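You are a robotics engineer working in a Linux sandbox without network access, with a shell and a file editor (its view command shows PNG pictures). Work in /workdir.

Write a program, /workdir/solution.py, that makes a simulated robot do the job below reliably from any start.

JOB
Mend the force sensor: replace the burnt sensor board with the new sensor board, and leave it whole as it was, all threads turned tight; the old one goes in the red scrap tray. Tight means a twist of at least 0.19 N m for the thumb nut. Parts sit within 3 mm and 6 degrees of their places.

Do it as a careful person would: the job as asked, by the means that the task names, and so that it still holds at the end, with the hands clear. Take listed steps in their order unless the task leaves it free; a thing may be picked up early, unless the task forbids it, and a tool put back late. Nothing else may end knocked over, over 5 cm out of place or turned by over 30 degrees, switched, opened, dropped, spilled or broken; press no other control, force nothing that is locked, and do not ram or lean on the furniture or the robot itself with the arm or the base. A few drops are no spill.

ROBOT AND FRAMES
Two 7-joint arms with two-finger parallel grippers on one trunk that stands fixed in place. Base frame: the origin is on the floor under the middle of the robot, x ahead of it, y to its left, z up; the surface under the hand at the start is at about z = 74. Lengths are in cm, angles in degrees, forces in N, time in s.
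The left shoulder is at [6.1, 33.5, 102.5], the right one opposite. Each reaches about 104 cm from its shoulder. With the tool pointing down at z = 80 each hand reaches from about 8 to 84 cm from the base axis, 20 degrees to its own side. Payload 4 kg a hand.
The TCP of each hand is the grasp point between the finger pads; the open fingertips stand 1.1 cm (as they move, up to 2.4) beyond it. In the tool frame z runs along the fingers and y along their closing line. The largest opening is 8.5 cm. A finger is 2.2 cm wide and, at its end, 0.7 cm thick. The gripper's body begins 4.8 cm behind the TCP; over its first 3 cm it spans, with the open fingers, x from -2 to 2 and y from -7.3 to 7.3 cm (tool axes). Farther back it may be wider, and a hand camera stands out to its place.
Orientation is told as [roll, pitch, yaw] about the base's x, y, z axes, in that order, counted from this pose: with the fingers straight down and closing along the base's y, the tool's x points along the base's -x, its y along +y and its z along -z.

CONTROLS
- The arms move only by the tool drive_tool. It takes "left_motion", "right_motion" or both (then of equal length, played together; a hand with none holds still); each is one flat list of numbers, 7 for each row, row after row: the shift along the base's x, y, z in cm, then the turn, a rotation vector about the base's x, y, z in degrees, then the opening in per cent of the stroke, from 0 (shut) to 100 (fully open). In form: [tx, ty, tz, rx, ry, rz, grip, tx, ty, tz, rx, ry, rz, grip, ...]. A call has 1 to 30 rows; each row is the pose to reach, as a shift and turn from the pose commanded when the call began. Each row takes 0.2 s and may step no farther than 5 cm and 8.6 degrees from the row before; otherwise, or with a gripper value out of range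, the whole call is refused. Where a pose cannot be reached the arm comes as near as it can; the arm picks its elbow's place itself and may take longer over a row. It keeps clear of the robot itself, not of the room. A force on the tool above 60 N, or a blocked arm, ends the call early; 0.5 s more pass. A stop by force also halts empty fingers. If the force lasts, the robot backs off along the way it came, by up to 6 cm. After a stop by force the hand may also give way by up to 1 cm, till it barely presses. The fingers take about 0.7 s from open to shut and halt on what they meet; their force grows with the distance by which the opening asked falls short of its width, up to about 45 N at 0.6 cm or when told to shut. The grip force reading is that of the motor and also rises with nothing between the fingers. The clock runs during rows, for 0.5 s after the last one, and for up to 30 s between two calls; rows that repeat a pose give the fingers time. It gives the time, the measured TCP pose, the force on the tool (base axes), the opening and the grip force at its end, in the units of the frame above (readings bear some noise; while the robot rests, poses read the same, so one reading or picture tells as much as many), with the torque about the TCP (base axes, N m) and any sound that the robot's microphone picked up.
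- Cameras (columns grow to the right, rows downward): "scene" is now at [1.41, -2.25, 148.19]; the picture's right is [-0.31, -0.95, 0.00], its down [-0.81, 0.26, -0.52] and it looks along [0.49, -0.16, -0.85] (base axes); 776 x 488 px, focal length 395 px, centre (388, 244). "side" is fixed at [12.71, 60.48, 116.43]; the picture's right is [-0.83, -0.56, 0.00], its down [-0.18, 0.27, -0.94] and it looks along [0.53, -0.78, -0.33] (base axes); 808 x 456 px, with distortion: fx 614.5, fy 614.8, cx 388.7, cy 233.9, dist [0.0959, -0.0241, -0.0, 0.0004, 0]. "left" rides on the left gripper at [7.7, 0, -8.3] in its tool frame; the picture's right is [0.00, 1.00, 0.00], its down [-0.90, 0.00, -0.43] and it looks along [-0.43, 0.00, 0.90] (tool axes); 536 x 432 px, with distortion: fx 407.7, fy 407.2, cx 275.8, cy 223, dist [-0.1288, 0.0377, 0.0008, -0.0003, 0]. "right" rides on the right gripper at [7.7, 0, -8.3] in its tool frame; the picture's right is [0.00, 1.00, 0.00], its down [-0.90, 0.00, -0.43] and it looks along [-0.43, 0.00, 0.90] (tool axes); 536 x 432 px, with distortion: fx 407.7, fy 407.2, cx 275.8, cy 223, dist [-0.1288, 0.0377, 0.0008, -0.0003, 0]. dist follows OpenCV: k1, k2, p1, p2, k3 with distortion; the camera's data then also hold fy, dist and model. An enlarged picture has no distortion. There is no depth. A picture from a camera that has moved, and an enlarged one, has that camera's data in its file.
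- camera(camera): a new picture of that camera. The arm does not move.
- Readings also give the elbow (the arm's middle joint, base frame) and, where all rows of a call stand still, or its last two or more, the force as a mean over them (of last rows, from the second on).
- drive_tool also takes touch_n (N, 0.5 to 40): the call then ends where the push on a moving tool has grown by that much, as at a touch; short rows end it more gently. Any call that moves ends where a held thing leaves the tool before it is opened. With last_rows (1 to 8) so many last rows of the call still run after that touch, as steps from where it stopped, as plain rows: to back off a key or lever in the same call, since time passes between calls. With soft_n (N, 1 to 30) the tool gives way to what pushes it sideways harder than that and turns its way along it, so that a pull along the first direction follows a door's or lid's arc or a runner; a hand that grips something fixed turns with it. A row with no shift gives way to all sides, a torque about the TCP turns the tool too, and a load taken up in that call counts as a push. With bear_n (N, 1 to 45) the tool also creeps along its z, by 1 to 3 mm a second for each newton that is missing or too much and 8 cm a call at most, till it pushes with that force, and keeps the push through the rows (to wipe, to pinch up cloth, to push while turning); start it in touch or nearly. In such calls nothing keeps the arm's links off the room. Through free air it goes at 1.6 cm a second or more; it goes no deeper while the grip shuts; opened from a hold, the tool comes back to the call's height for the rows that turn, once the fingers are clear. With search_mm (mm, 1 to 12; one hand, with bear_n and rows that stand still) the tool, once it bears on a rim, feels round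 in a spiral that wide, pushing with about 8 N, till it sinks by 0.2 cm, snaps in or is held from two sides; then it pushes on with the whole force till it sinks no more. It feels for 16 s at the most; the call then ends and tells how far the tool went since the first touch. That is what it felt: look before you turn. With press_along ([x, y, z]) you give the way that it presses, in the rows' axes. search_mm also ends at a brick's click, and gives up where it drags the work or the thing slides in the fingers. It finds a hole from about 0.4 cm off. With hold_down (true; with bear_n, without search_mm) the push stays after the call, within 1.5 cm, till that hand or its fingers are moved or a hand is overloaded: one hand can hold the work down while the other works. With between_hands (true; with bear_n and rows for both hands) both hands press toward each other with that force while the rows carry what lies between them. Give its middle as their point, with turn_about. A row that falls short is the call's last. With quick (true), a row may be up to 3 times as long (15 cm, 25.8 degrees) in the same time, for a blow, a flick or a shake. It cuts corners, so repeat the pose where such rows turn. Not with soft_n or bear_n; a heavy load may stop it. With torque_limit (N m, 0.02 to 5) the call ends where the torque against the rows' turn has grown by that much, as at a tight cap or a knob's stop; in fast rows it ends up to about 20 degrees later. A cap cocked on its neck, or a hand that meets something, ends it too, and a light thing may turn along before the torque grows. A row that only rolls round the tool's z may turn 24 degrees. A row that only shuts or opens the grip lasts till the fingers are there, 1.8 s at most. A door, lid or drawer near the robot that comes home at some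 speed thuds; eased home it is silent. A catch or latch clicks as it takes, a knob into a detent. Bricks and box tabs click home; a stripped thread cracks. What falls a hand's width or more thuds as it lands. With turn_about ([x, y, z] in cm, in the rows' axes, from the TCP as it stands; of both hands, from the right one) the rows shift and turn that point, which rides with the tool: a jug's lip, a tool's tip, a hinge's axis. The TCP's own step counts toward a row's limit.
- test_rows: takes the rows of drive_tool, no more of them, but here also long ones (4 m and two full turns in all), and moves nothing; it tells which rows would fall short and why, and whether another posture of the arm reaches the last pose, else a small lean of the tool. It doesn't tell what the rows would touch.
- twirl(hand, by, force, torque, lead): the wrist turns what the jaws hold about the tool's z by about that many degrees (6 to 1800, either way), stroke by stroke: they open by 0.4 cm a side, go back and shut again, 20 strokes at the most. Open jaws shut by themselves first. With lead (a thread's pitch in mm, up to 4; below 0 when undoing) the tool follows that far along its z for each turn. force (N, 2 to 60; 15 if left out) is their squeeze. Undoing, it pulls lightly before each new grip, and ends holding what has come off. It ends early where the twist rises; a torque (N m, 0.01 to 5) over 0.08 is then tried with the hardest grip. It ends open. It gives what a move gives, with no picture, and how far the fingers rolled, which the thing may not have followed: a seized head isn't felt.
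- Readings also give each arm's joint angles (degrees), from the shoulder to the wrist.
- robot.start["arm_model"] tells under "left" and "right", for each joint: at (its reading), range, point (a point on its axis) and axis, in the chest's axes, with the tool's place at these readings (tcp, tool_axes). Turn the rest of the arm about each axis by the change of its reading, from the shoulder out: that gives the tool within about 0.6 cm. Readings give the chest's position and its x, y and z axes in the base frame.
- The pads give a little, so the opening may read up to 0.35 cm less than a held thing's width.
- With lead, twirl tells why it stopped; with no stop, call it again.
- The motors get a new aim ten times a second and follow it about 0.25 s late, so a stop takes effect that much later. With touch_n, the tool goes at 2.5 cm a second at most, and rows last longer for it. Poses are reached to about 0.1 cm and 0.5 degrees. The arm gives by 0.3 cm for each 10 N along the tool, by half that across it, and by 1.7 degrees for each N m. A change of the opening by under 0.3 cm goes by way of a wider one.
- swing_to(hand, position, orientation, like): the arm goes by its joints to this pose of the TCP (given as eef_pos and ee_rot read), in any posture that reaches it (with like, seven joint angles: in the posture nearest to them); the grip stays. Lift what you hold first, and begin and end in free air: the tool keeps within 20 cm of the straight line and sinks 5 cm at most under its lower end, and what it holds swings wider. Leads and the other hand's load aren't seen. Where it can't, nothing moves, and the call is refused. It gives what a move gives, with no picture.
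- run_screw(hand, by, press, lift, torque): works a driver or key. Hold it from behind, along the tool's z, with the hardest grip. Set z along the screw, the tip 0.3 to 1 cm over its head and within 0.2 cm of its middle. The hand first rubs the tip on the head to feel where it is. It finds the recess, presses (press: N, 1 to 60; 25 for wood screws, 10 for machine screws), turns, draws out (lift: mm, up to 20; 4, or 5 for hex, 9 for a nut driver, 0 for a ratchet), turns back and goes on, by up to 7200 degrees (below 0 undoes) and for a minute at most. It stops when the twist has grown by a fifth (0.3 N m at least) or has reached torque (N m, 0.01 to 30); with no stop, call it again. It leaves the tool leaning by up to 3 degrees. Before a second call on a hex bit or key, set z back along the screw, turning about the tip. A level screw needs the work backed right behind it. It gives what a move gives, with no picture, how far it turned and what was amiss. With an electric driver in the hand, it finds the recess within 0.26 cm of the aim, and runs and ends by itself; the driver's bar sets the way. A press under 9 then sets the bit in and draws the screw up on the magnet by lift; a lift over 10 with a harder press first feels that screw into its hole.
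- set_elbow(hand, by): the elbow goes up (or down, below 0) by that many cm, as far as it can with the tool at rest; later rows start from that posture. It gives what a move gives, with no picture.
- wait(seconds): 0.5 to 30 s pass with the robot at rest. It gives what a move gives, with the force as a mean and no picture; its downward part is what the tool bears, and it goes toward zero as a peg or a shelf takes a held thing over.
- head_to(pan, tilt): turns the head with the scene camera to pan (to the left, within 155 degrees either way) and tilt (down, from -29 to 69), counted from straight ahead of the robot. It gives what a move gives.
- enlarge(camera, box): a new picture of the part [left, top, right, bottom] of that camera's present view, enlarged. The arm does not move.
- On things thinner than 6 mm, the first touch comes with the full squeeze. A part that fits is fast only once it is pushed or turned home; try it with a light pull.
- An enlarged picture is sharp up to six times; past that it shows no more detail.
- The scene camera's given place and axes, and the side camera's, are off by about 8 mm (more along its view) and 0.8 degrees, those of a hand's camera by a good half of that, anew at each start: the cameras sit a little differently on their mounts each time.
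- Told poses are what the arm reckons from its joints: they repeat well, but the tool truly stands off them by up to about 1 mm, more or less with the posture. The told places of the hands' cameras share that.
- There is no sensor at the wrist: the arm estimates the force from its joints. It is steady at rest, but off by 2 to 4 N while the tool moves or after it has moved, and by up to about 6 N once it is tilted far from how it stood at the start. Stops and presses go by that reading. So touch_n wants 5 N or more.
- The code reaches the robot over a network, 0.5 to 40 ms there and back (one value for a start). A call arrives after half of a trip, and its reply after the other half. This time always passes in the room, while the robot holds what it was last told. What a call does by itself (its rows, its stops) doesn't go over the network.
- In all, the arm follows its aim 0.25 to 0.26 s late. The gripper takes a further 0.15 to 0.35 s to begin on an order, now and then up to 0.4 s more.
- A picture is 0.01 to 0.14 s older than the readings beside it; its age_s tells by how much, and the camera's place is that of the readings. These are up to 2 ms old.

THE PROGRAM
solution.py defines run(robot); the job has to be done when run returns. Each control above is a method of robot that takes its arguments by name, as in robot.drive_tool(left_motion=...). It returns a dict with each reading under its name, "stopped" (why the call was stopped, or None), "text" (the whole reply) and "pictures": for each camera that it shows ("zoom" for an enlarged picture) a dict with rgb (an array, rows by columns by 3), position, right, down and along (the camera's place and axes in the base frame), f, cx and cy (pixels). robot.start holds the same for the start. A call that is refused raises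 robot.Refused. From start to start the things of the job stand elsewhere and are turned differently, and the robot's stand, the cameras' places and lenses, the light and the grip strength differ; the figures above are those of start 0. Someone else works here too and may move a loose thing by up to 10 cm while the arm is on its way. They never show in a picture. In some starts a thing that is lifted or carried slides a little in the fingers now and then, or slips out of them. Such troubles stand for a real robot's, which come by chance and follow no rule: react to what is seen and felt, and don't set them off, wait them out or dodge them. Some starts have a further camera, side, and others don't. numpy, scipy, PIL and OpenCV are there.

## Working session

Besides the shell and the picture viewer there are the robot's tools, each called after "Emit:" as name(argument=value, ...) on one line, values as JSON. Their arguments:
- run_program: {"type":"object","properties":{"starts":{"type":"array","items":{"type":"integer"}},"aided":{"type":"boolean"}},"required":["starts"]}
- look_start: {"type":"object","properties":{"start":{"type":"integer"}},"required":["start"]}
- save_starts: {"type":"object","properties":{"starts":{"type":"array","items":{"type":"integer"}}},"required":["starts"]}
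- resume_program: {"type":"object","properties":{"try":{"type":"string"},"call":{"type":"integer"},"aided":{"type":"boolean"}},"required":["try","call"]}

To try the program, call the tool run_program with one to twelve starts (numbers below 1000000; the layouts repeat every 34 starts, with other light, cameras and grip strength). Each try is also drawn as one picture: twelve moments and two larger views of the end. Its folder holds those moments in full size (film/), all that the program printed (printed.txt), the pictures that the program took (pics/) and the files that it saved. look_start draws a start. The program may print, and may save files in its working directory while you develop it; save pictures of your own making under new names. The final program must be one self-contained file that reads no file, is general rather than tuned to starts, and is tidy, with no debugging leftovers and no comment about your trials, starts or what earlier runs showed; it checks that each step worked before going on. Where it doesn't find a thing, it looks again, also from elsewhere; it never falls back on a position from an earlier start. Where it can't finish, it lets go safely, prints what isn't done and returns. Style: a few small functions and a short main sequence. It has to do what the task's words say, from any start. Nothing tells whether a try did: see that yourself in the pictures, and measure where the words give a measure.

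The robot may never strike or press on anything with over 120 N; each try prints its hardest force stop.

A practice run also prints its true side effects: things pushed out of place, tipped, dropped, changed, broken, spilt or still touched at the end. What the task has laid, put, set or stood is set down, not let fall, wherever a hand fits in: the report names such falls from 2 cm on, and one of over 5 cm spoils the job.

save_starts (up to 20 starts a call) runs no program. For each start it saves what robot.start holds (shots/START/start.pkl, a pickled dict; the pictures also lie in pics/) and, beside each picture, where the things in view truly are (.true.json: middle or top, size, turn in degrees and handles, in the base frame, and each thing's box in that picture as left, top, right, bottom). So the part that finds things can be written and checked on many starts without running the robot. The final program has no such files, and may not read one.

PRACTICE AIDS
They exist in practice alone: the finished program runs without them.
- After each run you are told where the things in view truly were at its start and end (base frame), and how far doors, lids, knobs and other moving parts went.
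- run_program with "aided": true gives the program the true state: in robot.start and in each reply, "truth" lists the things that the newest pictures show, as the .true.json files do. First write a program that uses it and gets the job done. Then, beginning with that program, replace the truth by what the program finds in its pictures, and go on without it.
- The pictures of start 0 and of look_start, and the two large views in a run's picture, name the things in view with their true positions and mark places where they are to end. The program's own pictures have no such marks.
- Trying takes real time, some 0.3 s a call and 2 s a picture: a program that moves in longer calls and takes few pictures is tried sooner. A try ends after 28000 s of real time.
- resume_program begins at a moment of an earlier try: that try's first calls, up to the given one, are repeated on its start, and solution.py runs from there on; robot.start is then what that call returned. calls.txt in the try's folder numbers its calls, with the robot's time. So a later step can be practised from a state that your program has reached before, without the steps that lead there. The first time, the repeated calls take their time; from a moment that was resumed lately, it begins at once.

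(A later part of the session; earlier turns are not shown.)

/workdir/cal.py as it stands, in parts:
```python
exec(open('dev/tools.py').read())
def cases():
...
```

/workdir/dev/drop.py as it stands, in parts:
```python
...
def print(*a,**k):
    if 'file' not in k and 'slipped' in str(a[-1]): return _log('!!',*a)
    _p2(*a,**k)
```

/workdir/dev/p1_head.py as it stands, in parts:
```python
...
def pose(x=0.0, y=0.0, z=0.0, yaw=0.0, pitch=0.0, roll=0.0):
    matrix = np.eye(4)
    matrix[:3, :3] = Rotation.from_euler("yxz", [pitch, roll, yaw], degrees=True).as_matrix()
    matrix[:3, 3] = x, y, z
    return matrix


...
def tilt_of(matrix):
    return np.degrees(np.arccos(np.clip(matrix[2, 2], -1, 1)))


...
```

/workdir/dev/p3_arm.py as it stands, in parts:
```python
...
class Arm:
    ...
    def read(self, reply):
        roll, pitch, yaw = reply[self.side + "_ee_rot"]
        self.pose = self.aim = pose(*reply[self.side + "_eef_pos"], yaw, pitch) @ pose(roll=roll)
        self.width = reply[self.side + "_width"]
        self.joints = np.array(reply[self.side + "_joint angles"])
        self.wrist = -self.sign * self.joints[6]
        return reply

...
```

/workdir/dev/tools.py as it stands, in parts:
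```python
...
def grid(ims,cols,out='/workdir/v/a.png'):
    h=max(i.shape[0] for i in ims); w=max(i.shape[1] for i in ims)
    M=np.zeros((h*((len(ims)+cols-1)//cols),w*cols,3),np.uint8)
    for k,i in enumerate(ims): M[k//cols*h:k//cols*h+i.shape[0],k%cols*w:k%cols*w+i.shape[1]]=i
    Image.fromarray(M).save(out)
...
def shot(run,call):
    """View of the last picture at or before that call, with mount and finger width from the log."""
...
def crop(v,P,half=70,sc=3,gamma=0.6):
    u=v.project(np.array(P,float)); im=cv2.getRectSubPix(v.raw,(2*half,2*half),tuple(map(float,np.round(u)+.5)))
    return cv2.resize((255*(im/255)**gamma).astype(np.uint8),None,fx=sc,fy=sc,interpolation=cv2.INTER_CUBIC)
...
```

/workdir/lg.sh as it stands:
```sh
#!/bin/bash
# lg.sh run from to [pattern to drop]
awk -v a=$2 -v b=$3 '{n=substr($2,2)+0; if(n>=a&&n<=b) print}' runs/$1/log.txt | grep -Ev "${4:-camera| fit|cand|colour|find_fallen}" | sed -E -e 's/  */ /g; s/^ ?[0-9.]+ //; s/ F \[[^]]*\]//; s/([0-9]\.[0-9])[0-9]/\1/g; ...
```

View /workdir/v/a.png

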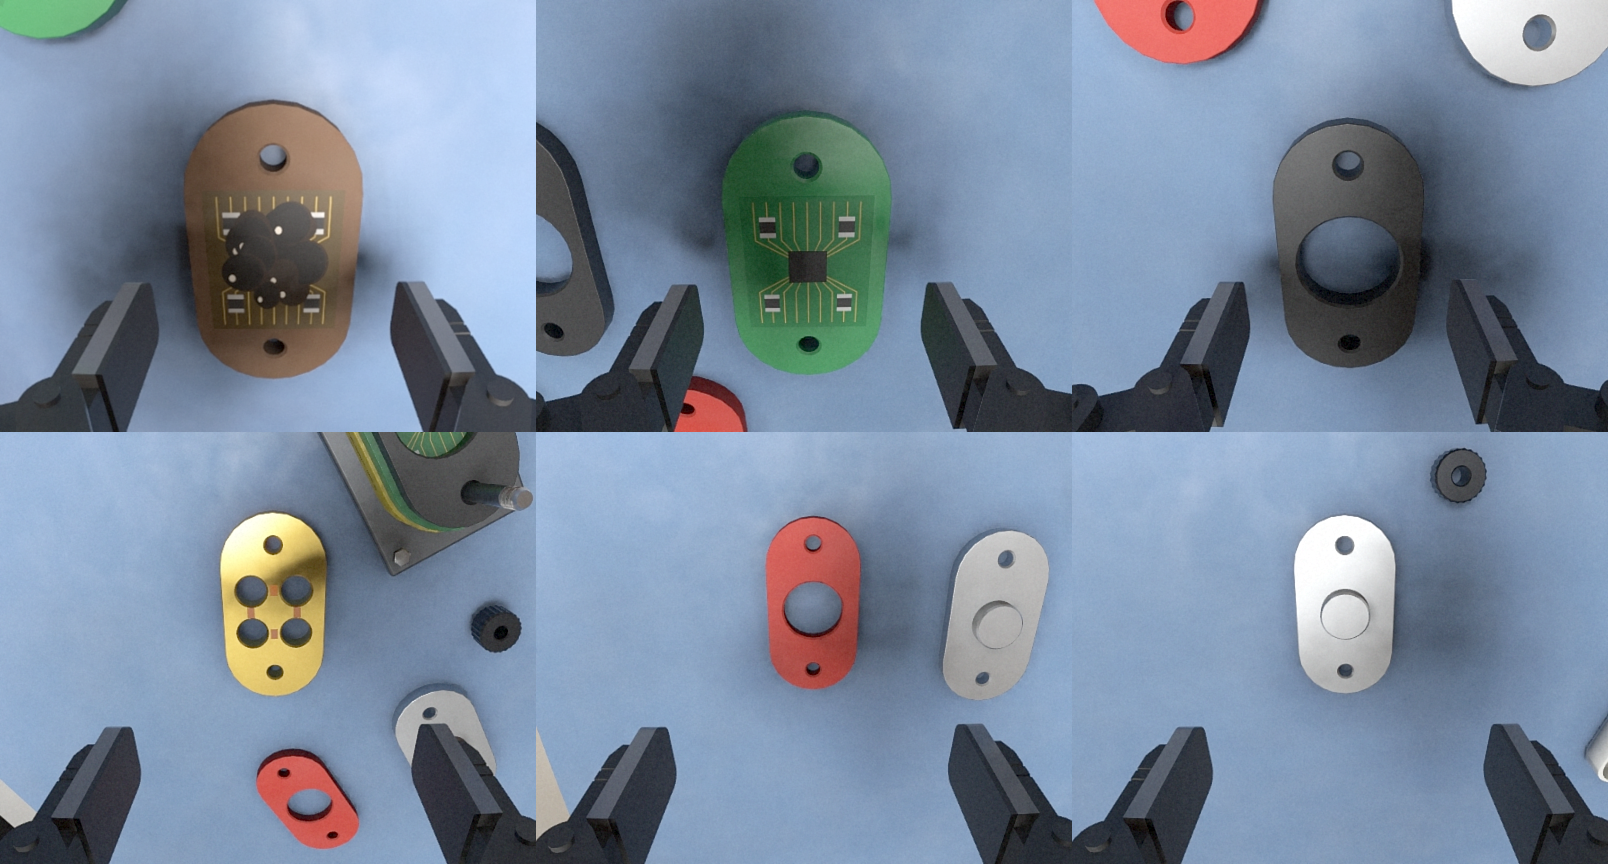

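```bash
cd /workdir && cat > t.py <<'E'
exec(open('dev/tools.py').read())
ims=[]
for f in sorted(glob.glob('runs/01[589]_*/log.txt')):
    run=f.split('/')[1]; fresh=False
    for l in open(f):
        if 'slipped' in l or 'left the tool' in l: fresh=True
        m=re.search(r'#(\d+) +make_out +\[,*\] (.*) -> \[\[([^\]]*)\],(\w+)\] (.*)',l)
        if m and fresh:
            fresh=False; p=np.array(m[3].split(),float); P=pose(*p)
            if 'nut' not in m[2] and (tilt_of(P)>4 or p[2]>74.6):
                print(len(ims),run,m[1],m[2],p,m[4],m[5])
                im=crop(shot(run,int(m[1])-4),p[:3],130,1); cv2.putText(im,str(len(ims)),(5,20),0,.7,(255,255,0),2); ims.append(im)
grid(ims,6)
E
python3 t.py
```

```text
0 018_start11 261 new sensor board [ 59.27   0.9   75.49 -90.81   0.53  34.67] 0 [([59.1, 0.9, 76.1], -90.0, 35)]
1 018_start13 299 measuring cross [ 54.89 -25.52  75.76  17.53 -73.08 -64.09] 0 [([54.3, -26.8, 74.6], -90.0, 0)]
2 018_start19 211 burnt sensor board [ 64.45   5.1   77.01 -90.03   0.71   0.22] 0 [([64.4, 5.1, 77.5], -89.0, 0)]
3 019_start12 748 burnt sensor board [62.21 -4.67 75.78 88.67 -0.53  0.87] 0 [([62.3, -4.6, 76.3], -91.0, 0)]
4 019_start12 833 new sensor board [ 60.93  -9.64  75.09  90.73 -11.28  -4.48] 2 [([60.9, -9.7, 75.6], 92.0, 168)]
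5 019_start16 226 burnt sensor board [ 64.63   0.03  77.04 -90.02   0.34   0.72] 0 [([64.5, 0.0, 77.5], -90.0, 0)]
6 019_start16 414 new sensor board [ 53.53  -0.12  74.77 -77.2   -0.2  -14.69] 2 [([53.6, -0.1, 75.2], -77.0, 165)]
7 019_start16 498 new sensor board [ 43.1   -2.21  74.99 -80.17   8.95   7.73] 2 [([43.0, -2.3, 75.5], 101.0, 168)]
8 019_start16 672 tool plate [ 54.84  -0.05  74.79 -91.73  -0.11   0.01] 2 [([54.7, 0.0, 74.9], -92.0, 180)]
9 019_start18 232 tool plate [46.38  7.77 74.69 68.08 -0.35  1.48] 2 [([46.4, 7.7, 74.9], -111.0, 180)]
10 019_start18 376 new sensor board [54.62 -1.73 82.98 94.63  0.01 -0.34] 0 [([54.6, -1.8, 83.5], -85.0, 0)]
11 019_start18 405 new sensor board [ 43.82  -6.14  74.79 -71.23   9.53  -1.85] 2 [([43.9, -6.3, 75.4], -72.0, 170)]
12 019_start20 212 measuring cross [ 69.56 -10.    79.    90.82   0.     0.28] 0 [([69.5, -10.0, 79.6], -89.0, 0)]
13 019_start20 240 measuring cross [ 64.56 -15.03  75.91 -65.75  -0.41  21.19] 0 [([64.3, -15.1, 76.5], -66.0, 22)]
14 019_start20 558 new sensor board [ 65.77  -9.64  76.5  109.16  10.34 -33.25] 0 [([65.5, -9.6, 76.9], 103.0, 35)]
15 019_start20 797 dust seal [ 65.84  -6.68  76.34  91.18   1.38 -64.24] 0 [([65.4, -6.7, 76.5], 90.0, 116)]
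16 019_start21 266 measuring cross [ 58.03   2.23  74.51  86.28  -0.61 -11.36] 0 [([57.9, 2.3, 75.3], -94.0, 167)]
17 019_start21 317 spacer frame [ 57.51  -0.07  74.81 -92.     0.2  -13.1 ] 0 [([57.6, 0.0, 75.5], -91.0, 23)]
18 019_start22 275 new sensor board [ 69.92 -15.73  74.89  67.1    4.66  10.95] 0 [([70.0, -15.5, 75.4], 68.0, 13)]
19 019_start24 249 burnt sensor board [ 58.3   -5.02  74.66  87.29  -0.7  -13.19] 0 [([58.1, -5.0, 75.2], -93.0, 13)]
20 019_start24 310 new sensor board [ 58.58  -7.42  74.7   89.63  -0.43 -14.05] 0 [([58.4, -7.4, 75.2], 90.0, 15)]
```

View /workdir/v/a.png

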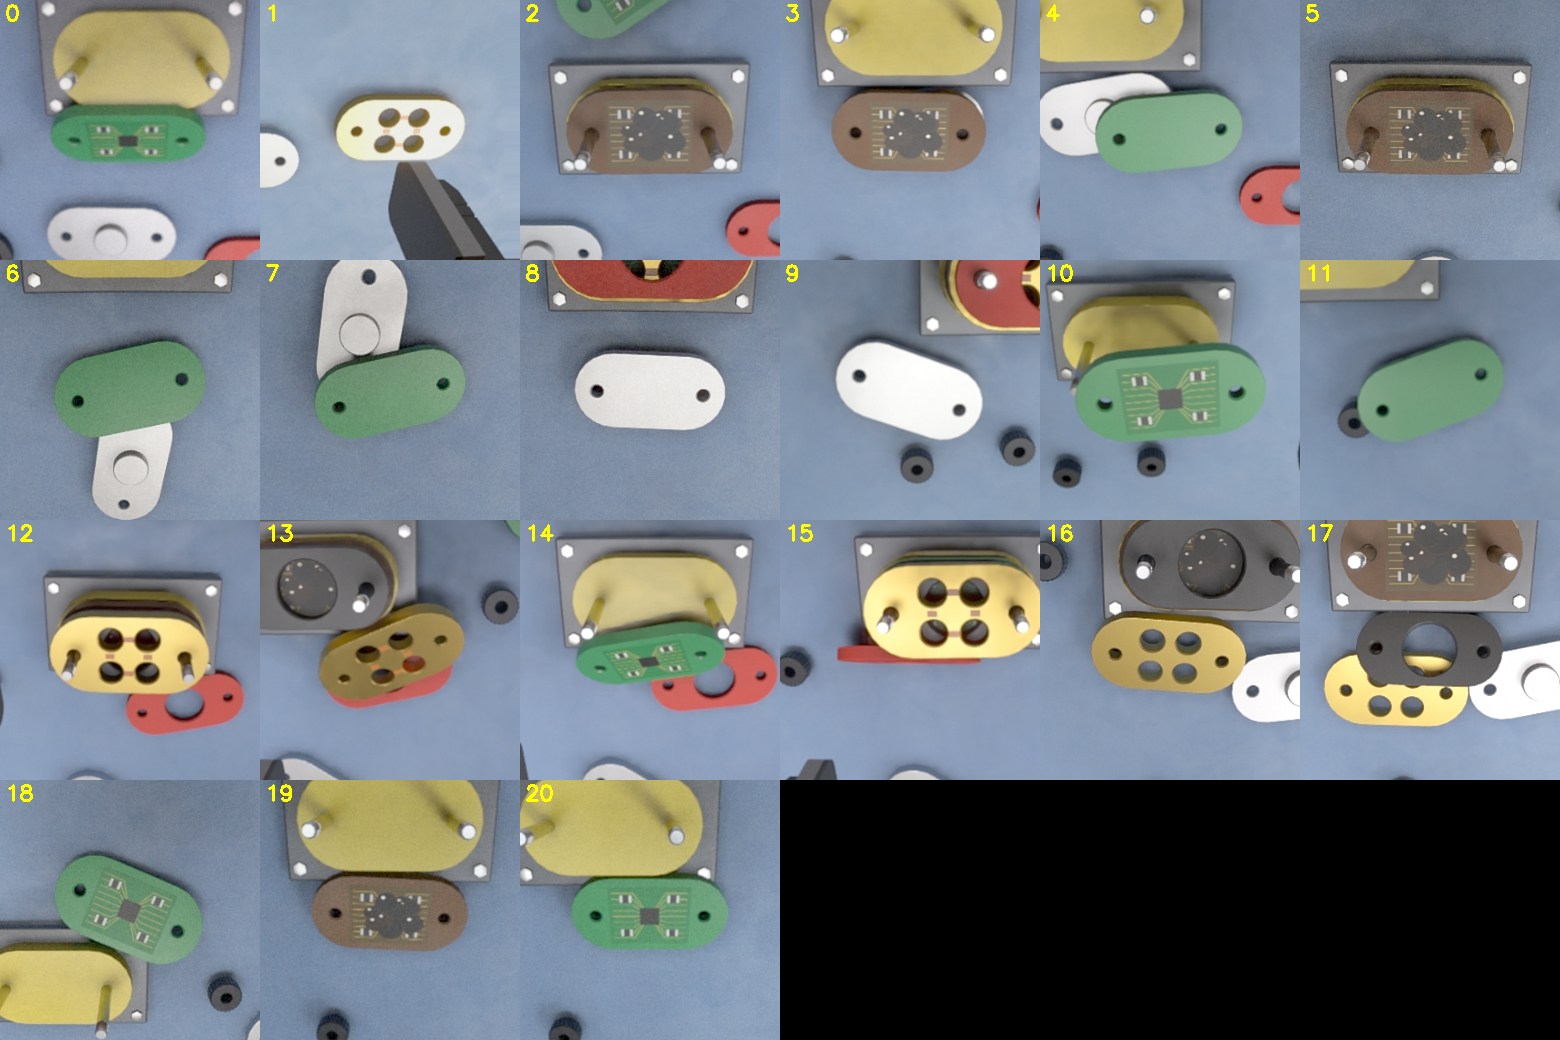

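```bash
cd /workdir && W=170 ./lg.sh 019_start22 440 520 'camera| fit|colour|find_fallen|drive . [0-9]+ \[' | head -30; echo ------; W=170 ./lg.sh 019_start12 85 330 'camera| fit|cand|colour|find_fallen|drive|swing' | head -40
```

```text
#440 candidates [s] 74.0 -> [[64.2 -0.5 74.0 90.4 0. 0. ]] 
#440 recognise first nut -> [64.0 -0.5 74.0 90.4 0. 0. ] [([64.0 -0.3 74.9] 62.0 0) ([63.0 -23.3 74.9] 3.0 0)]
#441 drive r 3 [64.1 -0.5 80.0] [0.2 0.1 -119.6] w 3.8 0.2 j [-11 49 26]
#442 candidates [s] 74.0 -> [[64.2 -0.5 74.0 90.4 0. 0. ][69.9 0.4 74.0 90.4 0. 0. ][66. 0.1 74.0 90.4 0. 0. ]] 
#442 recognise first nut -> [64.1 -0.5 74.0 90.4 0. 0. ] [([64.0 -0.3 74.9] 62.0 0) ([63.0 -23.3 74.9] 3.0 0)]
#442 >> take first nut [64.1 -0.5 74.0 90.4 0. 0. ] G(0.1 [ 64.1 -0.5 77.0 -119.5 0. 0. ] 3.8)
#443 drive r 1 [64.1 -0.5 79.0] [0.3 0.1 -119.6] w 3.8 0.0 j [-11 49 26]
#444 drive r 7 {'touch_n': 8} [64.1 -0.5 77.0] [0.2 0.1 -119.6] w 3.8 0.1 j [-11 50 26]
#445 drive r 1 [64.1 -0.5 77.0] [0.0 0.0 -119.6] w 2.5 39.8 j [-11 50 26]
#446 drive r 6 {'touch_n': 20} [64.1 -0.5 79.9] [0.0 -0.1 -119.6] w 2.5 39.9 j [-11 48 26]
#446 >> start_thread first nut
#446 >> line_up [ 64.4 -6.4 83.4 -30.5 0. 0. ]
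#446 DROP first nut [-4.3 -0.0 14.3 51.3 -0. 0. ]
#447 drive r 16 [64.4 -6.4 86.8] [0.0 0.3 -30.7] w 3.7 0.0 j [-29 52 113]
#448 drive r 1 [64.4 -6.4 87.0] [0.0 0.2 -30.7] w 0.0 29.7 j [-29 52 113]
#448 !! Setback: the first nut slipped out of the fingers
#448 >> recover 
#449 wait {'seconds': 1}
#450 drive r 1 [64.5 -6.4 87.7] [0.1 0.3 -30.7] w 0.0 32.2 j [-29 51 113] stopped in row 1 (right hand): the held thing left the tool; the commanded pose is now the measu
#450 !! Setback: stopped in row 1 (right hand): the held thing left the tool; the commanded pose is now the measured one
#450 >> recover 
#451 wait {'seconds': 1}
#452 drive r 1 [64.4 -6.5 88.4] [0.1 0.3 -30.7] w 0.0 32.7 j [-29 50 113]
#453 drive r 13 [36.0 -45.9 102.0] [-0.1 0.2 -90.2] w 0.0 32.2 j [-16 106 112]
#453 >> fetch first nut
#453 >> set_right first nut
#454 candidates [s] 74.0 -> [[ 75.9 19. 74.0 179.3 0. 0. ][ 74.7 17.5 74.0 179.3 0. 0. ]] 
#455 drive l 21 [69.2 18.0 91.4] [-0.2 0.1 -100.0] w 8.5 0.1 j [20 45 -86]
#457 drive l 10 [70.4 19.0 95.3] [0.1 0.0 -179.9] w 8.5 0.0 j [5 36 -11]
#459 drive l 11 [65.9 20.0 91.3] [-0.1 -0.1 90.2] w 8.5 0.1 j [-14 58 72]
------
#87 pulls_free right -> True 
#87 >> park 
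#87 >> set_down [ 61.2 6.4 74.0 -90.3 0. 0. ]
#87 DROP first nut [-5.3 -1.7 14.3 56.9 -0.1 0.5]
#89 !! Setback: the first nut slipped out of the fingers
#89 >> recover 
#90 wait {'seconds': 1}
#91 >> take_off first nut
#91 >> set_right first nut
#100 make_out [] first nut -> [[ 63.9 3.6 73.2 -90. 0. 0. ]2] [([63.9 3.7 74.9] 69.0 180) ([69.5 -8.8 83.0] -90.0 0)]
#100 >> take first nut [ 63.9 3.6 73.2 -90. 0. 0. ] G(0.2 [63.9 3.6 76.1 90. 0. 0. ] 3.8)
#104 >> tip_over 
#105 >> set_down [48. 0.1 74.0 80. 0. 0. ]
#121 make_out [] first nut -> [[48.0 0.9 73.5 81.5 0. 0. ]1] [([48.1 1.1 75.2] -9.0 90) ([69.5 -8.8 83.0] -90.0 0)]
#121 >> take first nut [48.0 0.9 73.5 81.5 0. 0. ] G(0.2 [48.0 0.9 76.4 81.5 0. 0. ] 3.8)
#125 >> tip_over 
#126 >> set_down [44.4 -2.3 74.0 80. 0. 0. ]
#142 make_out [] first nut -> [[ 44.6 -1.2 73.6 -79.7 0. 0. ]2] [([44.6 -1.2 74.9] -78.0 0) ([69.5 -8.8 83.0] -90.0 0)]
#142 >> take first nut [ 44.6 -1.2 73.6 -79.7 0. 0. ] G(0.1 [ 44.6 -1.2 76.6 130.2 0. 0. ] 3.8)
#146 >> tip_over 
#147 >> set_down [44.4 4.9 74.0 80. 0. 0. ]
#163 make_out [] first nut -> [[ 44.4 5.6 73.5 -100.1 0. 0. ]1] [([44.4 5.5 75.2] 170.0 90) ([69.5 -8.8 83.0] -90.0 0)]
#163 >> take first nut [ 44.4 5.6 73.5 -100.1 0. 0. ] G(0.6 [ 44.4 5.6 76.5 -100.1 0. 0. ] 3.8)
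#167 >> tip_over 
#168 >> set_down [46.8 -1.1 74.0 80. 0. 0. ]
#184 make_out [] first nut -> [[47.0 -0.0 73.6 98.9 0. 0. ]2] [([47.0 0.0 74.9] 57.0 0) ([69.5 -8.8 83.0] -90.0 0)]
#184 >> take first nut [47.0 -0.0 73.6 98.9 0. 0. ] G(0.2 [ 47.0 -0.0 76.6 158.9 0. 0. ] 3.8)
#188 >> tip_over 
#189 >> set_down [44.4 4.3 74.0 80. 0. 0. ]
#204 make_out [] first nut -> [[44.8 5.3 73.6 81.1 0. 0. ]1] [([44.7 5.2 75.2] -11.0 90) ([69.5 -8.8 83.0] -90.0 0)]
#204 >> take first nut [44.8 5.3 73.6 81.1 0. 0. ] G(0.4 [44.8 5.3 76.6 81.1 0. 0. ] 3.8)
#208 >> tip_over 
#209 >> set_down [48. 14.2 74.0 80. 0. 0. ]
#224 make_out [] first nut -> [[48.3 14.9 73.1 3.0 0. 0. ]2] [([48.3 15.0 74.9] 5.0 180) ([69.5 -8.8 83.0] -90.0 0)]
#224 >> take first nut [48.3 14.9 73.1 3.0 0. 0. ] G(0.1 [ 48.3 14.9 76.1 153.0 0. 0. ] 3.8)
#228 >> tip_over 
#229 >> set_down [48.6 24.7 74.0 80. 0. 0. ]
#245 make_out [] first nut -> [[48.7 25.5 73.5 81.8 0. 0. ]1] [([48.8 25.7 75.2] -9.0 90) ([69.5 -8.8 83.0] -90.0 0)]
#245 >> take first nut [48.7 25.5 73.5 81.8 0. 0. ] G(0.3 [48.7 25.5 76.4 81.8 0. 0. ] 3.8)
#249 >> tip_over 
```

```bash
cd /workdir && grep -h calibrate runs/019_start12/log.txt | sed 's/  */ /g'; W=200 ./lg.sh 019_start22 455 530 'camera| fit|colour|find_fallen|drive . [0-9]+ \[' | head; cat > t.py <<'E'
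exec(open('dev/tools.py').read())
ims=[]
for c in (136,138,140,142): ims.append(crop(shot('019_start12',c),(44.6,-1.2,75),45,4))
for c in (218,220,222,224): ims.append(crop(shot('019_start12',c),(48.3,15,75),45,4))
cs=[int(m[1]) for m in re.finditer(r'#(\d+) +make_out',open('runs/019_start22/log.txt').read()) if int(m[1])>455]
for c in np.array((-6,-4,-2,0))+cs[2]: ims.append(crop(shot('019_start22',c),(64.4,-6.4,80),180,1))
grid(ims,4)
E
python3 t.py
```

```text
 36.2 #19 calibrate left [s,s,s,s] [69.81 -5.43 74.01 89.35 0. 0. ] -> [69.47 -5.1 74.01 90.15 0. 0. ] [ 0.22 0.37 -0.02 -0.78 0.38 0.18]
 62.3 #30 calibrate right [s,s,s,s] [ 68.84 -4.9 74.01 -91.11 0. 0. ] -> [ 69.47 -5.07 74.01 -90.19 0. 0. ] [ 0.59 0.22 -0.64 0.2 -0.02 -0.14]
#455 drive l 21 [69.2 18.0 91.4] [-0.2 0.1 -100.0] w 8.5 0.1 j [20 45 -86]
#457 drive l 10 [70.4 19.0 95.3] [0.1 0.0 -179.9] w 8.5 0.0 j [5 36 -11]
#459 drive l 11 [65.9 20.0 91.3] [-0.1 -0.1 90.2] w 8.5 0.1 j [-14 58 72]
#461 drive l 2 [72.9 19.9 91.4] [-0.1 -0.1 90.2] w 8.5 0.1 j [-12 30 76]
#462 make_out [] first nut -> None [([64.4 -6.2 83.7] 148.0 0) ([63.0 -23.3 74.9] 3.0 0)]
#463 drive l 21 [69.2 16.5 91.3] [0.3 0.0 -99.8] w 8.5 0.0 j [16 45 -89]
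#465 drive l 10 [70.4 17.5 95.3] [-0.2 0.1 -179.9] w 8.5 0.2 j [2 34 -13]
#467 drive l 11 [65.9 18.5 91.2] [0.3 0.0 89.9] w 8.5 0.0 j [-16 56 70]
#469 drive l 2 [72.9 18.4 91.2] [0.0 0.1 89.9] w 8.5 0.1 j [-15 28 74]
#470 make_out [] first nut -> None [([64.4 -6.2 83.7] 148.0 0) ([63.0 -23.3 74.9] 3.0 0)]
```

View /workdir/v/a.png

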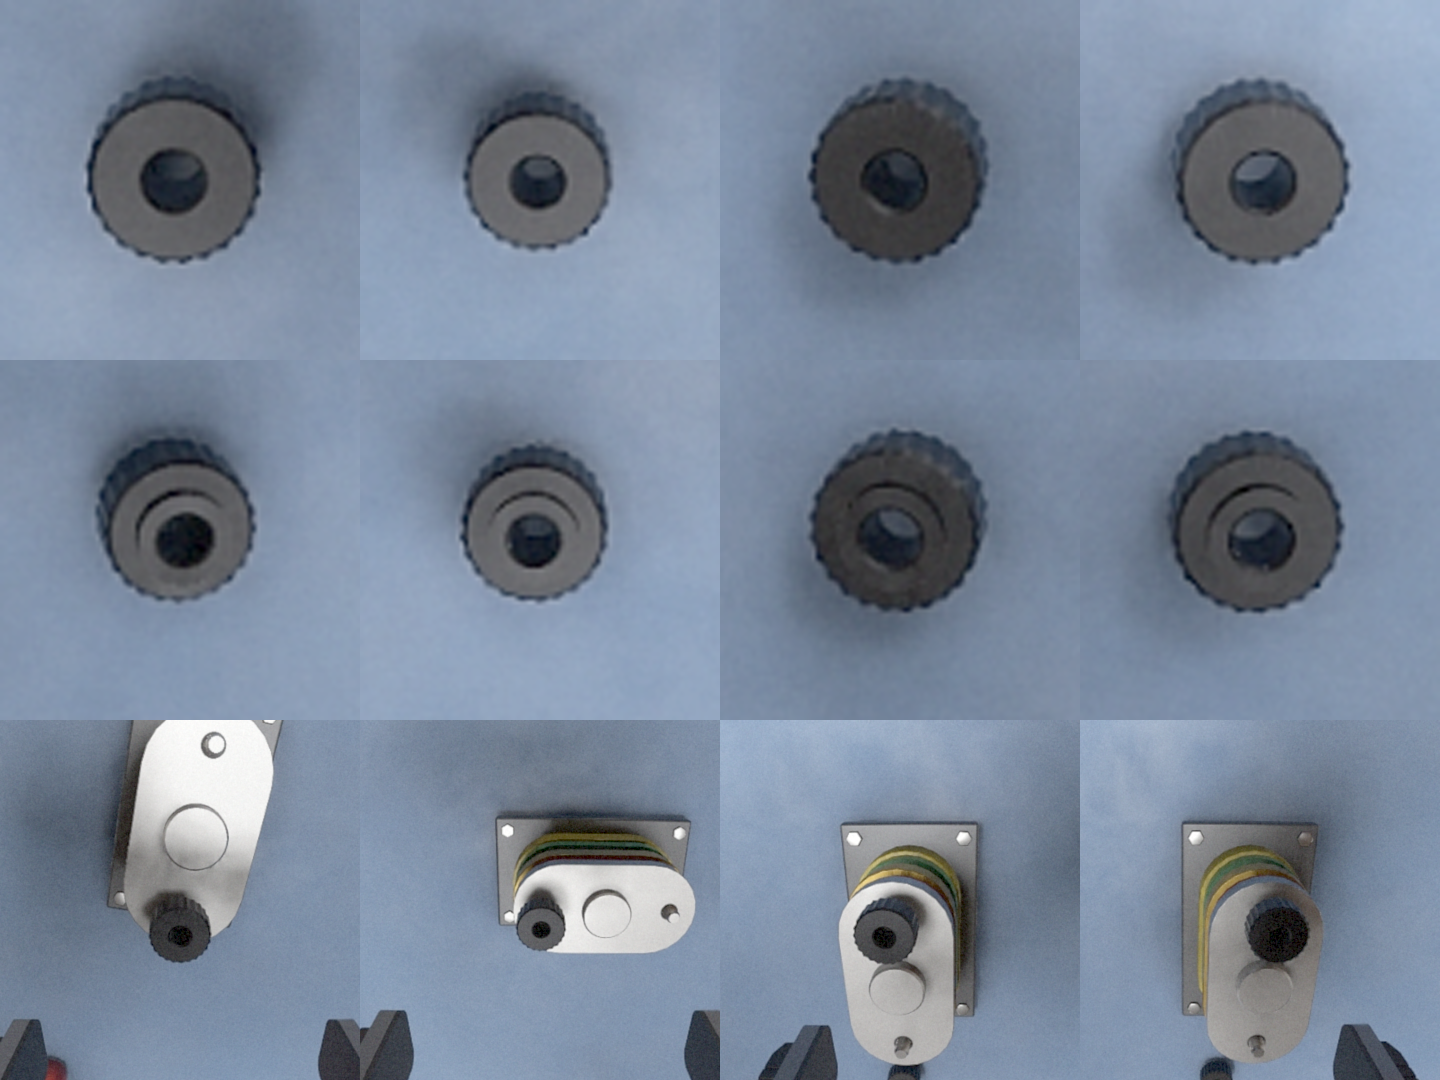

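```bash
cd /workdir && cat mo.py; cat > nutcases.py <<'E'
exec(open('dev/tools.py').read())
import ast
NC=[]
for f in sorted(glob.glob('runs/0*/log.txt')):
    run=f.split('/')[1]
    for l in open(f):
        m=re.search(r'#(\d+) +make_out +\[,*\] (.*nut) -> \[\[([^\]]*)\],(\w+)\] (.*)',l)
        if m:
            p=np.array(m[3].split(),float); T=ast.literal_eval(m[5])
            if not T: continue
            t=min(T,key=lambda t:norm(np.array(t[0][:2])-p[:2]))
            NC.append((run,int(m[1]),p,m[4],t))
E
cat > t.py <<'E'
exec(open('nutcases.py').read())
for c in NC: print(c[0],c[1],c[2][:4],c[3],c[4])
E
python3 t.py
```

```text
exec(open('/workdir/dev/tools.py').read())
_fit=fit; SH=[]
def fit(*a,**k):
    r=_fit(*a,**k); SH.append(round(float(r[1]),2)); return r
N2=list(NUTS)[1]
def case(run,c0,thing,parts,sensor,places={}):
    b=fake(run); b.sensor=pose(*sensor); b.parts=parts; b.places.update({k:pose(*v) for k,v in places.items()})
    vs=[shot(run,c) for c in (c0-6,c0-4,c0-2,c0)]; near=(vs[2].hand+vs[3].hand)/2; SH.clear()
    t=time.time(); r=b.make_out(vs,thing,near)
    tr=[l for l in open(f'runs/{run}/log.txt') if f'#{c0} ' in l and 'make_out' in l][0]; tr=tr[tr.rfind('(['):].strip()
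    print(run,c0,thing.name[-6:],r and (six(r[0]).round(1).tolist(),int(r[1])),SH,last()[-30:],tr,round(time.time()-t,1)); return vs,r
if __name__=='__main__':
  for c in (261,352,368,400): case('018_start11',c,BOARD,[],(64.3,-.06,73.95,89.41))
  for c in (151,169,616,635,659,680,707): case('018_start12',c,N2,FULL[:5],(69.45,-5.08,74,-89.67),{NUT:(54.6,-3.2,74)})
  for c in (299,312,325,351,361): case('018_start13',c,CROSS,[BOARD,SPACER],(69.56,-5.01,74,-90.2),{COVER:(54.3,-12.3,74,90)})
  case('018_start19',211,BURNT,[],(64.45,5.05,74,89.7))
018_start12 169 [  78.96  -24.85   74.55 -157.62] 1 ([54.6, -3.2, 74.9], 21.0, 0)
018_start12 462 [  62.45  -23.52   74.56 -170.44] 1 ([54.6, -3.2, 74.9], 21.0, 0)
018_start12 538 [  59.57  -21.08   74.86 -165.39] 1 ([54.6, -3.2, 74.9], 21.0, 0)
018_start12 616 [34.5  -1.81 74.32 42.85] 1 ([34.6, -1.8, 75.2], -51.0, 90)
018_start12 635 [46.49 12.86 73.63 34.97] 2 ([46.5, 12.9, 74.9], -23.0, 180)
018_start12 659 [45.59 -0.48 74.3  93.35] 1 ([45.5, -0.4, 75.2], 0.0, 90)
018_start12 680 [42.34  2.49 73.63 73.4 ] 2 ([42.4, 2.5, 74.9], -157.0, 180)
018_start12 707 [43.43 -7.64 73.98 63.18] 0 ([43.5, -7.6, 74.9], 5.0, 0)
019_start12 100 [ 63.9    3.68  73.2  -90.  ] 2 ([63.9, 3.7, 74.9], 69.0, 180)
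019_start12 121 [48.04  0.94 73.5  81.5 ] 1 ([48.1, 1.1, 75.2], -9.0, 90)
019_start12 142 [ 44.6   -1.22  73.68 -79.73] 2 ([44.6, -1.2, 74.9], -78.0, 0)
019_start12 163 [  44.44    5.69   73.59 -100.14] 1 ([44.4, 5.5, 75.2], 170.0, 90)
019_start12 184 [47.04 -0.05 73.62 98.94] 2 ([47.0, 0.0, 74.9], 57.0, 0)
019_start12 204 [44.83  5.34 73.63 81.15] 1 ([44.7, 5.2, 75.2], -11.0, 90)
019_start12 224 [48.37 14.98 73.16  3.05] 2 ([48.3, 15.0, 74.9], 5.0, 180)
019_start12 245 [48.77 25.54 73.5  81.89] 1 ([48.8, 25.7, 75.2], -9.0, 90)
019_start12 268 [ 48.13   1.11  73.68 -79.89] 2 ([48.1, 1.2, 74.9], 57.0, 0)
019_start12 289 [ 43.9    1.01  73.59 -99.48] 1 ([43.9, 0.8, 75.2], -9.0, 90)
019_start12 311 [48.01  8.48 73.21 94.57] 2 ([48.0, 8.5, 74.9], 149.0, 180)
019_start12 332 [47.66  0.8  73.51 82.35] 1 ([47.7, 1.0, 75.2], -9.0, 90)
019_start12 353 [43.55  0.09 73.65 99.97] 2 ([43.6, 0.2, 74.9], -77.0, 0)
019_start12 369 [ 47.23   3.97  73.64 -92.55] 2 ([47.2, 4.0, 74.9], -91.0, 0)
019_start12 390 [ 44.66  -0.87  73.47 -97.98] 1 ([44.7, -1.1, 75.2], 172.0, 90)
019_start12 412 [48.19  8.13 73.68 95.13] 2 ([48.2, 8.2, 74.9], 13.0, 0)
019_start12 433 [  47.98    0.57   73.5  -100.16] 1 ([48.0, 0.4, 75.2], -10.0, 90)
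019_start12 454 [ 43.77   0.09  73.63 -81.53] 2 ([43.7, 0.1, 74.9], 149.0, 0)
019_start12 474 [41.26  5.82 73.6  82.26] 1 ([41.2, 5.6, 75.2], -9.0, 90)
019_start12 494 [44.52 14.85 73.18 89.06] 2 ([44.5, 14.8, 74.9], -77.0, 180)
019_start12 515 [43.29 23.7  73.57 81.64] 1 ([43.3, 23.9, 75.2], 171.0, 90)
019_start12 538 [ 48.13   1.15  73.72 -76.65] 2 ([48.1, 1.2, 74.9], 147.0, 0)
019_start12 559 [  43.91    1.     73.55 -100.92] 1 ([43.9, 0.8, 75.2], 169.0, 90)
019_start12 581 [ 46.08  -4.76  74.06 -79.56] 0 ([46.1, -4.7, 74.9], -76.0, 0)
019_start12 652 [ 68.83 -33.98  74.07  89.13] 1 ([68.9, -33.7, 75.2], -1.0, 90)
019_start12 674 [48.42  1.44 74.07 68.18] 0 ([48.5, 1.5, 74.9], 166.0, 0)
019_start12 1087 [60.2  -4.18 74.06 70.85] 0 ([60.3, -4.1, 74.9], -139.0, 0)
019_start18 99 [ 44.44 -17.54  73.85  -4.23] 1 ([44.6, -17.6, 75.2], -94.0, 90)
019_start18 120 [41.41 -0.42 73.94 73.06] 0 ([41.4, -0.6, 74.9], 165.0, 0)
019_start18 192 [ 52.77  26.39  74.12 131.14] 1 ([52.6, 26.5, 75.2], 41.0, 90)
019_start18 213 [ 40.06   7.38  73.94 -76.81] 0 ([40.1, 7.3, 74.9], 57.0, 0)
019_start18 603 [ 44.89  -0.42  73.85 -80.04] 0 ([44.8, -0.5, 74.9], -134.0, 0)
019_start18 650 [54.46  3.88 82.76  0.77] 0 ([54.5, 3.8, 83.7], -153.0, 0)
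019_start18 658 [54.49  3.86 82.75 -7.57] 0 ([54.5, 3.8, 83.7], -153.0, 0)
019_start21 101 [ 64.2   10.66  73.92 -73.04] 0 ([64.3, 10.6, 74.9], 170.0, 0)
019_start21 173 [ 52.85 -10.87  73.45  83.36] 2 ([52.8, -10.8, 74.9], -154.0, 180)
019_start21 195 [ 47.51  -0.65  73.96 -78.69] 1 ([47.5, -0.8, 75.2], 10.0, 90)
019_start21 216 [ 44.18   2.07  73.86 -96.67] 0 ([44.2, 2.1, 74.9], 78.0, 0)
019_start22 101 [64.05 -0.51 74.12 90.42] 0 ([64.0, -0.3, 74.9], 62.0, 0)
019_start22 487 [64.4  -6.44 82.85  9.47] 0 ([64.4, -6.2, 83.7], 148.0, 0)
019_start22 573 [64.41 -6.42 82.83 18.47] 0 ([64.4, -6.2, 83.7], 148.0, 0)
019_start22 598 [75.42 18.55 75.64 -8.31] 0 ([64.4, -6.2, 83.7], 148.0, 0)
019_start22 643 [64.41 -6.43 82.86 28.99] 0 ([64.4, -6.2, 83.7], 148.0, 0)
019_start22 678 [64.41 -6.41 82.84 23.02] 0 ([64.4, -6.2, 83.7], 148.0, 0)
019_start22 756 [64.4  -6.42 82.82  8.82] 0 ([64.4, -6.2, 83.7], 148.0, 0)
019_start22 835 [64.39 -6.42 82.81 21.84] 0 ([64.4, -6.2, 83.7], 148.0, 0)
019_start22 860 [75.4  18.56 75.66 -4.71] 0 ([64.4, -6.2, 83.7], 148.0, 0)
019_start22 905 [64.42 -6.44 82.85 32.37] 0 ([64.4, -6.2, 83.7], 148.0, 0)
019_start22 939 [64.4  -6.43 82.83 10.22] 0 ([64.4, -6.2, 83.7], 148.0, 0)
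019_start22 965 [75.37 18.68 75.59 -8.85] 0 ([64.4, -6.2, 83.7], 148.0, 0)
019_start22 1010 [64.44 -6.42 82.89  5.71] 0 ([64.4, -6.2, 83.7], 148.0, 0)
019_start22 1044 [64.4  -6.44 82.84 11.43] 0 ([64.4, -6.2, 83.7], 148.0, 0)
019_start22 1123 [64.4  -6.42 82.83 17.65] 0 ([64.4, -6.2, 83.7], 148.0, 0)
019_start22 1148 [ 75.45  18.56  75.6  -42.14] 0 ([64.4, -6.2, 83.7], 148.0, 0)
019_start24 163 [ 36.77 -14.66  74.08 -17.08] 1 ([36.9, -14.7, 75.2], 74.0, 90)
019_start24 184 [48.1  -0.39 74.09 63.03] 0 ([48.0, -0.4, 74.9], 33.0, 0)
019_start24 508 [63.39  1.96 75.38 67.21] 1 ([63.2, 1.9, 76.1], 87.0, 0)
019_start24 516 [63.23  1.85 75.3  74.89] 0 ([63.2, 1.9, 76.1], 87.0, 0)
019_start24 537 [59.95  8.09 74.07 97.95] 0 ([60.0, 8.1, 74.9], 67.0, 0)
```

```bash
cd /workdir && for r in 018_start12 019_start12 018_start16 019_start16 019_start21 019_start18; do grep -h -B1 "  calibrate" runs/$r/log.txt | sed -E 's/  */ /g; s/.*fit.*,([0-9.]+)\] *$/\1/; s/\[s,s.*->//' | grep -v '^--' | paste - - | sed "s/^/$r /"; done;  W=150 ./lg.sh 019_start12 91 100 'camera|colour|cand'; W=150 ./lg.sh 019_start12 572 581 'camera|colour|cand';  W=200 ./lg.sh 019_start22 479 503 'camera|colour|cand|drive . [0-9]+ \['
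```

```text
018_start12 0.91	 31.9 #18 calibrate right  [ 69.48 -5.08 73.99 -89.96 0. 0. ] [ 0.55 0.24 -0.63 -0.03 0.12 -0.1 ]
019_start12 0.93	 36.2 #19 calibrate left  [69.47 -5.1 74.01 90.15 0. 0. ] [ 0.22 0.37 -0.02 -0.78 0.38 0.18]
019_start12 0.92	 62.3 #30 calibrate right  [ 69.47 -5.07 74.01 -90.19 0. 0. ] [ 0.59 0.22 -0.64 0.2 -0.02 -0.14]
018_start16 0.91	 32.0 #18 calibrate left  [64.6 0.01 74.02 89.86 0. 0. ] [ 0.09 -0.5 0.33 0.06 0.03 -0.17]
018_start16 0.95	1010.3 #525 calibrate right  [ 74.99 -12.59 74.02 14.36 0. 0. ] [ 0.2 -0.35 1.17 0.19 -0.32 -0.2 ]
019_start16 0.91	 37.5 #18 calibrate right  [ 64.47 0.1 74.02 -89.91 0. 0. ] [ 0.13 -0.32 1.15 0.27 -0.18 -0.13]
019_start16 0.92	 62.7 #29 calibrate left  [64.61 -0. 74.02 90.18 0. 0. ] [ 0.02 -0.47 0.34 -0.24 0.23 -0.04]
019_start21 0.91	 41.4 #19 calibrate left  [64.43 0. 73.93 90.15 0. 0. ] [-0.06 -0.84 -0.41 -0.66 0.17 -0.43]
019_start21 0.93	 68.2 #30 calibrate right  [ 64.54 -0.1 73.93 -90.12 0. 0. ] [-0.07 -0.12 0.27 -0.52 -0.29 -0. ]
019_start18 0.88	 37.9 #18 calibrate right  [ 54.51 0.1 73.98 -89.58 0. 0. ] [ 0.09 -0.51 -0.17 -0.47 -0.24 0.49]
019_start18 0.87	 62.1 #29 calibrate left  [54.53 -0.01 73.98 89.51 0. 0. ] [-0.05 -0.03 0.34 1.09 0.14 0.12]
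#91 drive r 15 [35.9 -46.0 102.0] [-0.2 0.0 -89.9] w 0.0 27.4 j [-12 106 112]
#91 >> take_off first nut
#91 >> set_right first nut
#91 >> find_fallen first nut
#93 drive l 21 [63.3 2.7 91.3] [0.2 0.1 -100.3] w 8.5 0.1 j [28 47 -97]
#95 drive l 10 [64.6 3.7 95.3] [-0.1 -0.1 179.7] w 8.5 0.0 j [13 38 -22]
#97 drive l 11 [60.1 4.7 91.3] [-0.3 0.1 89.6] w 8.5 0.0 j [-5 59 61]
#99 drive l 2 [67.1 4.7 91.4] [0.1 0.1 89.7] w 8.5 0.0 j [-5 34 64]
#100 fit [] [s] [ 63.8 3.7 73.1 -90. 0. 0. ] -> [[ 63.9 3.6 73.2 -90. 0. 0. ]0.8] 
#100 make_out [] first nut -> [[ 63.9 3.6 73.2 -90. 0. 0. ]2] [([63.9 3.7 74.9] 69.0 180) ([69.5 -8.8 83.0] -90.0 0)]
#100 >> take first nut [ 63.9 3.6 73.2 -90. 0. 0. ] G(0.2 [63.9 3.6 76.1 90. 0. 0. ] 3.8)
#572 swing l 0 {'position': [36.0 46.0 102.0] 'orientation': [0 0 90] 'like': [-24 5 0 107 0 69 114]} [36.0 45.9 101.9] [-0.1 0.1 90.1] w 3.1 0.0 j [1
#574 drive r 21 [46.0 -4.0 91.3] [0.4 0.4 99.4] w 8.5 0.1 j [25 88 -103]
#576 drive r 10 [47.2 -5.0 95.3] [0.0 0.1 179.8] w 8.5 0.1 j [5 84 -32]
#578 drive r 11 [49.7 -6.0 91.3] [0.0 -0.3 -90.4] w 8.5 0.0 j [-17 84 49]
#580 drive r 2 [42.6 -6.0 91.3] [0.2 -0.3 -90.4] w 8.5 0.1 j [-18 96 44]
#581 fit [] [s] [ 46.1 -4.7 73.9 -79.5 0. 0. ] -> [[ 46.0 -4.7 74.0 -79.5 0. 0. ]0.9] 
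#581 make_out [] first nut -> [[ 46.0 -4.7 74.0 -79.5 0. 0. ]0] [([46.1 -4.7 74.9] -76.0 0) ([69.5 -8.8 83.0] -90.0 0)]
#581 >> take_off second nut
#479 make_out [] first nut -> None [([64.4 -6.2 83.7] 148.0 0) ([63.0 -23.3 74.9] 3.0 0)]
#480 drive r 21 [69.2 -9.1 91.3] [-0.1 0.0 100.1] w 8.5 0.1 j [24 35 -93]
#482 drive r 10 [70.3 -10.2 95.3] [0.0 0.2 -180.0] w 8.5 0.2 j [13 22 -17]
#484 drive r 11 [72.9 -11.1 91.3] [0.9 0.3 -89.8] w 8.5 0.1 j [4 18 73]
#486 drive r 2 [66.0 -11.2 91.2] [0.2 -0.3 -89.9] w 8.5 0.1 j [5 50 72]
#487 fit [] [s] [64.4 -6.4 82.7 9.4 0. 0. ] -> [[64.4 -6.4 82.8 9.4 0. 0. ]0.9] 
#487 make_out [] first nut -> [[64.4 -6.4 82.8 9.4 0. 0. ]0] [([64.4 -6.2 83.7] 148.0 0) ([63.0 -23.3 74.9] 3.0 0)]
#488 drive r 21 [64.2 -5.4 91.4] [0.0 -0.1 100.1] w 8.5 0.0 j [37 48 -91]
#490 drive r 10 [65.4 -6.4 95.3] [0.0 -0.1 -180.0] w 8.5 0.0 j [24 40 -16]
#492 drive r 11 [67.9 -7.4 91.4] [0.0 0.0 -89.7] w 8.5 0.2 j [9 37 71]
#494 drive r 2 [60.8 -7.5 91.3] [0.1 0.0 -89.8] w 8.5 0.1 j [8 61 69]
#495 make_out [] first nut -> None [([64.4 -6.2 83.7] 148.0 0) ([63.0 -23.3 74.9] 3.0 0)]
#496 drive r 21 [68.3 -29.2 91.3] [-0.3 0.0 99.9] w 8.5 0.1 j [45 56 -65]
#498 drive r 10 [69.4 -30.2 95.3] [0.1 0.1 179.9] w 8.5 0.0 j [29 47 8]
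#500 drive r 11 [71.9 -31.2 91.3] [-0.1 0.1 -89.7] w 8.5 0.0 j [12 41 93]
#502 drive r 2 [64.9 -31.2 91.3] [0.0 0.1 -89.9] w 8.5 0.0 j [14 65 95]
#503 make_out [] first nut -> None [([64.4 -6.2 83.7] 148.0 0) ([63.0 -23.3 74.9] 3.0 0)]
```

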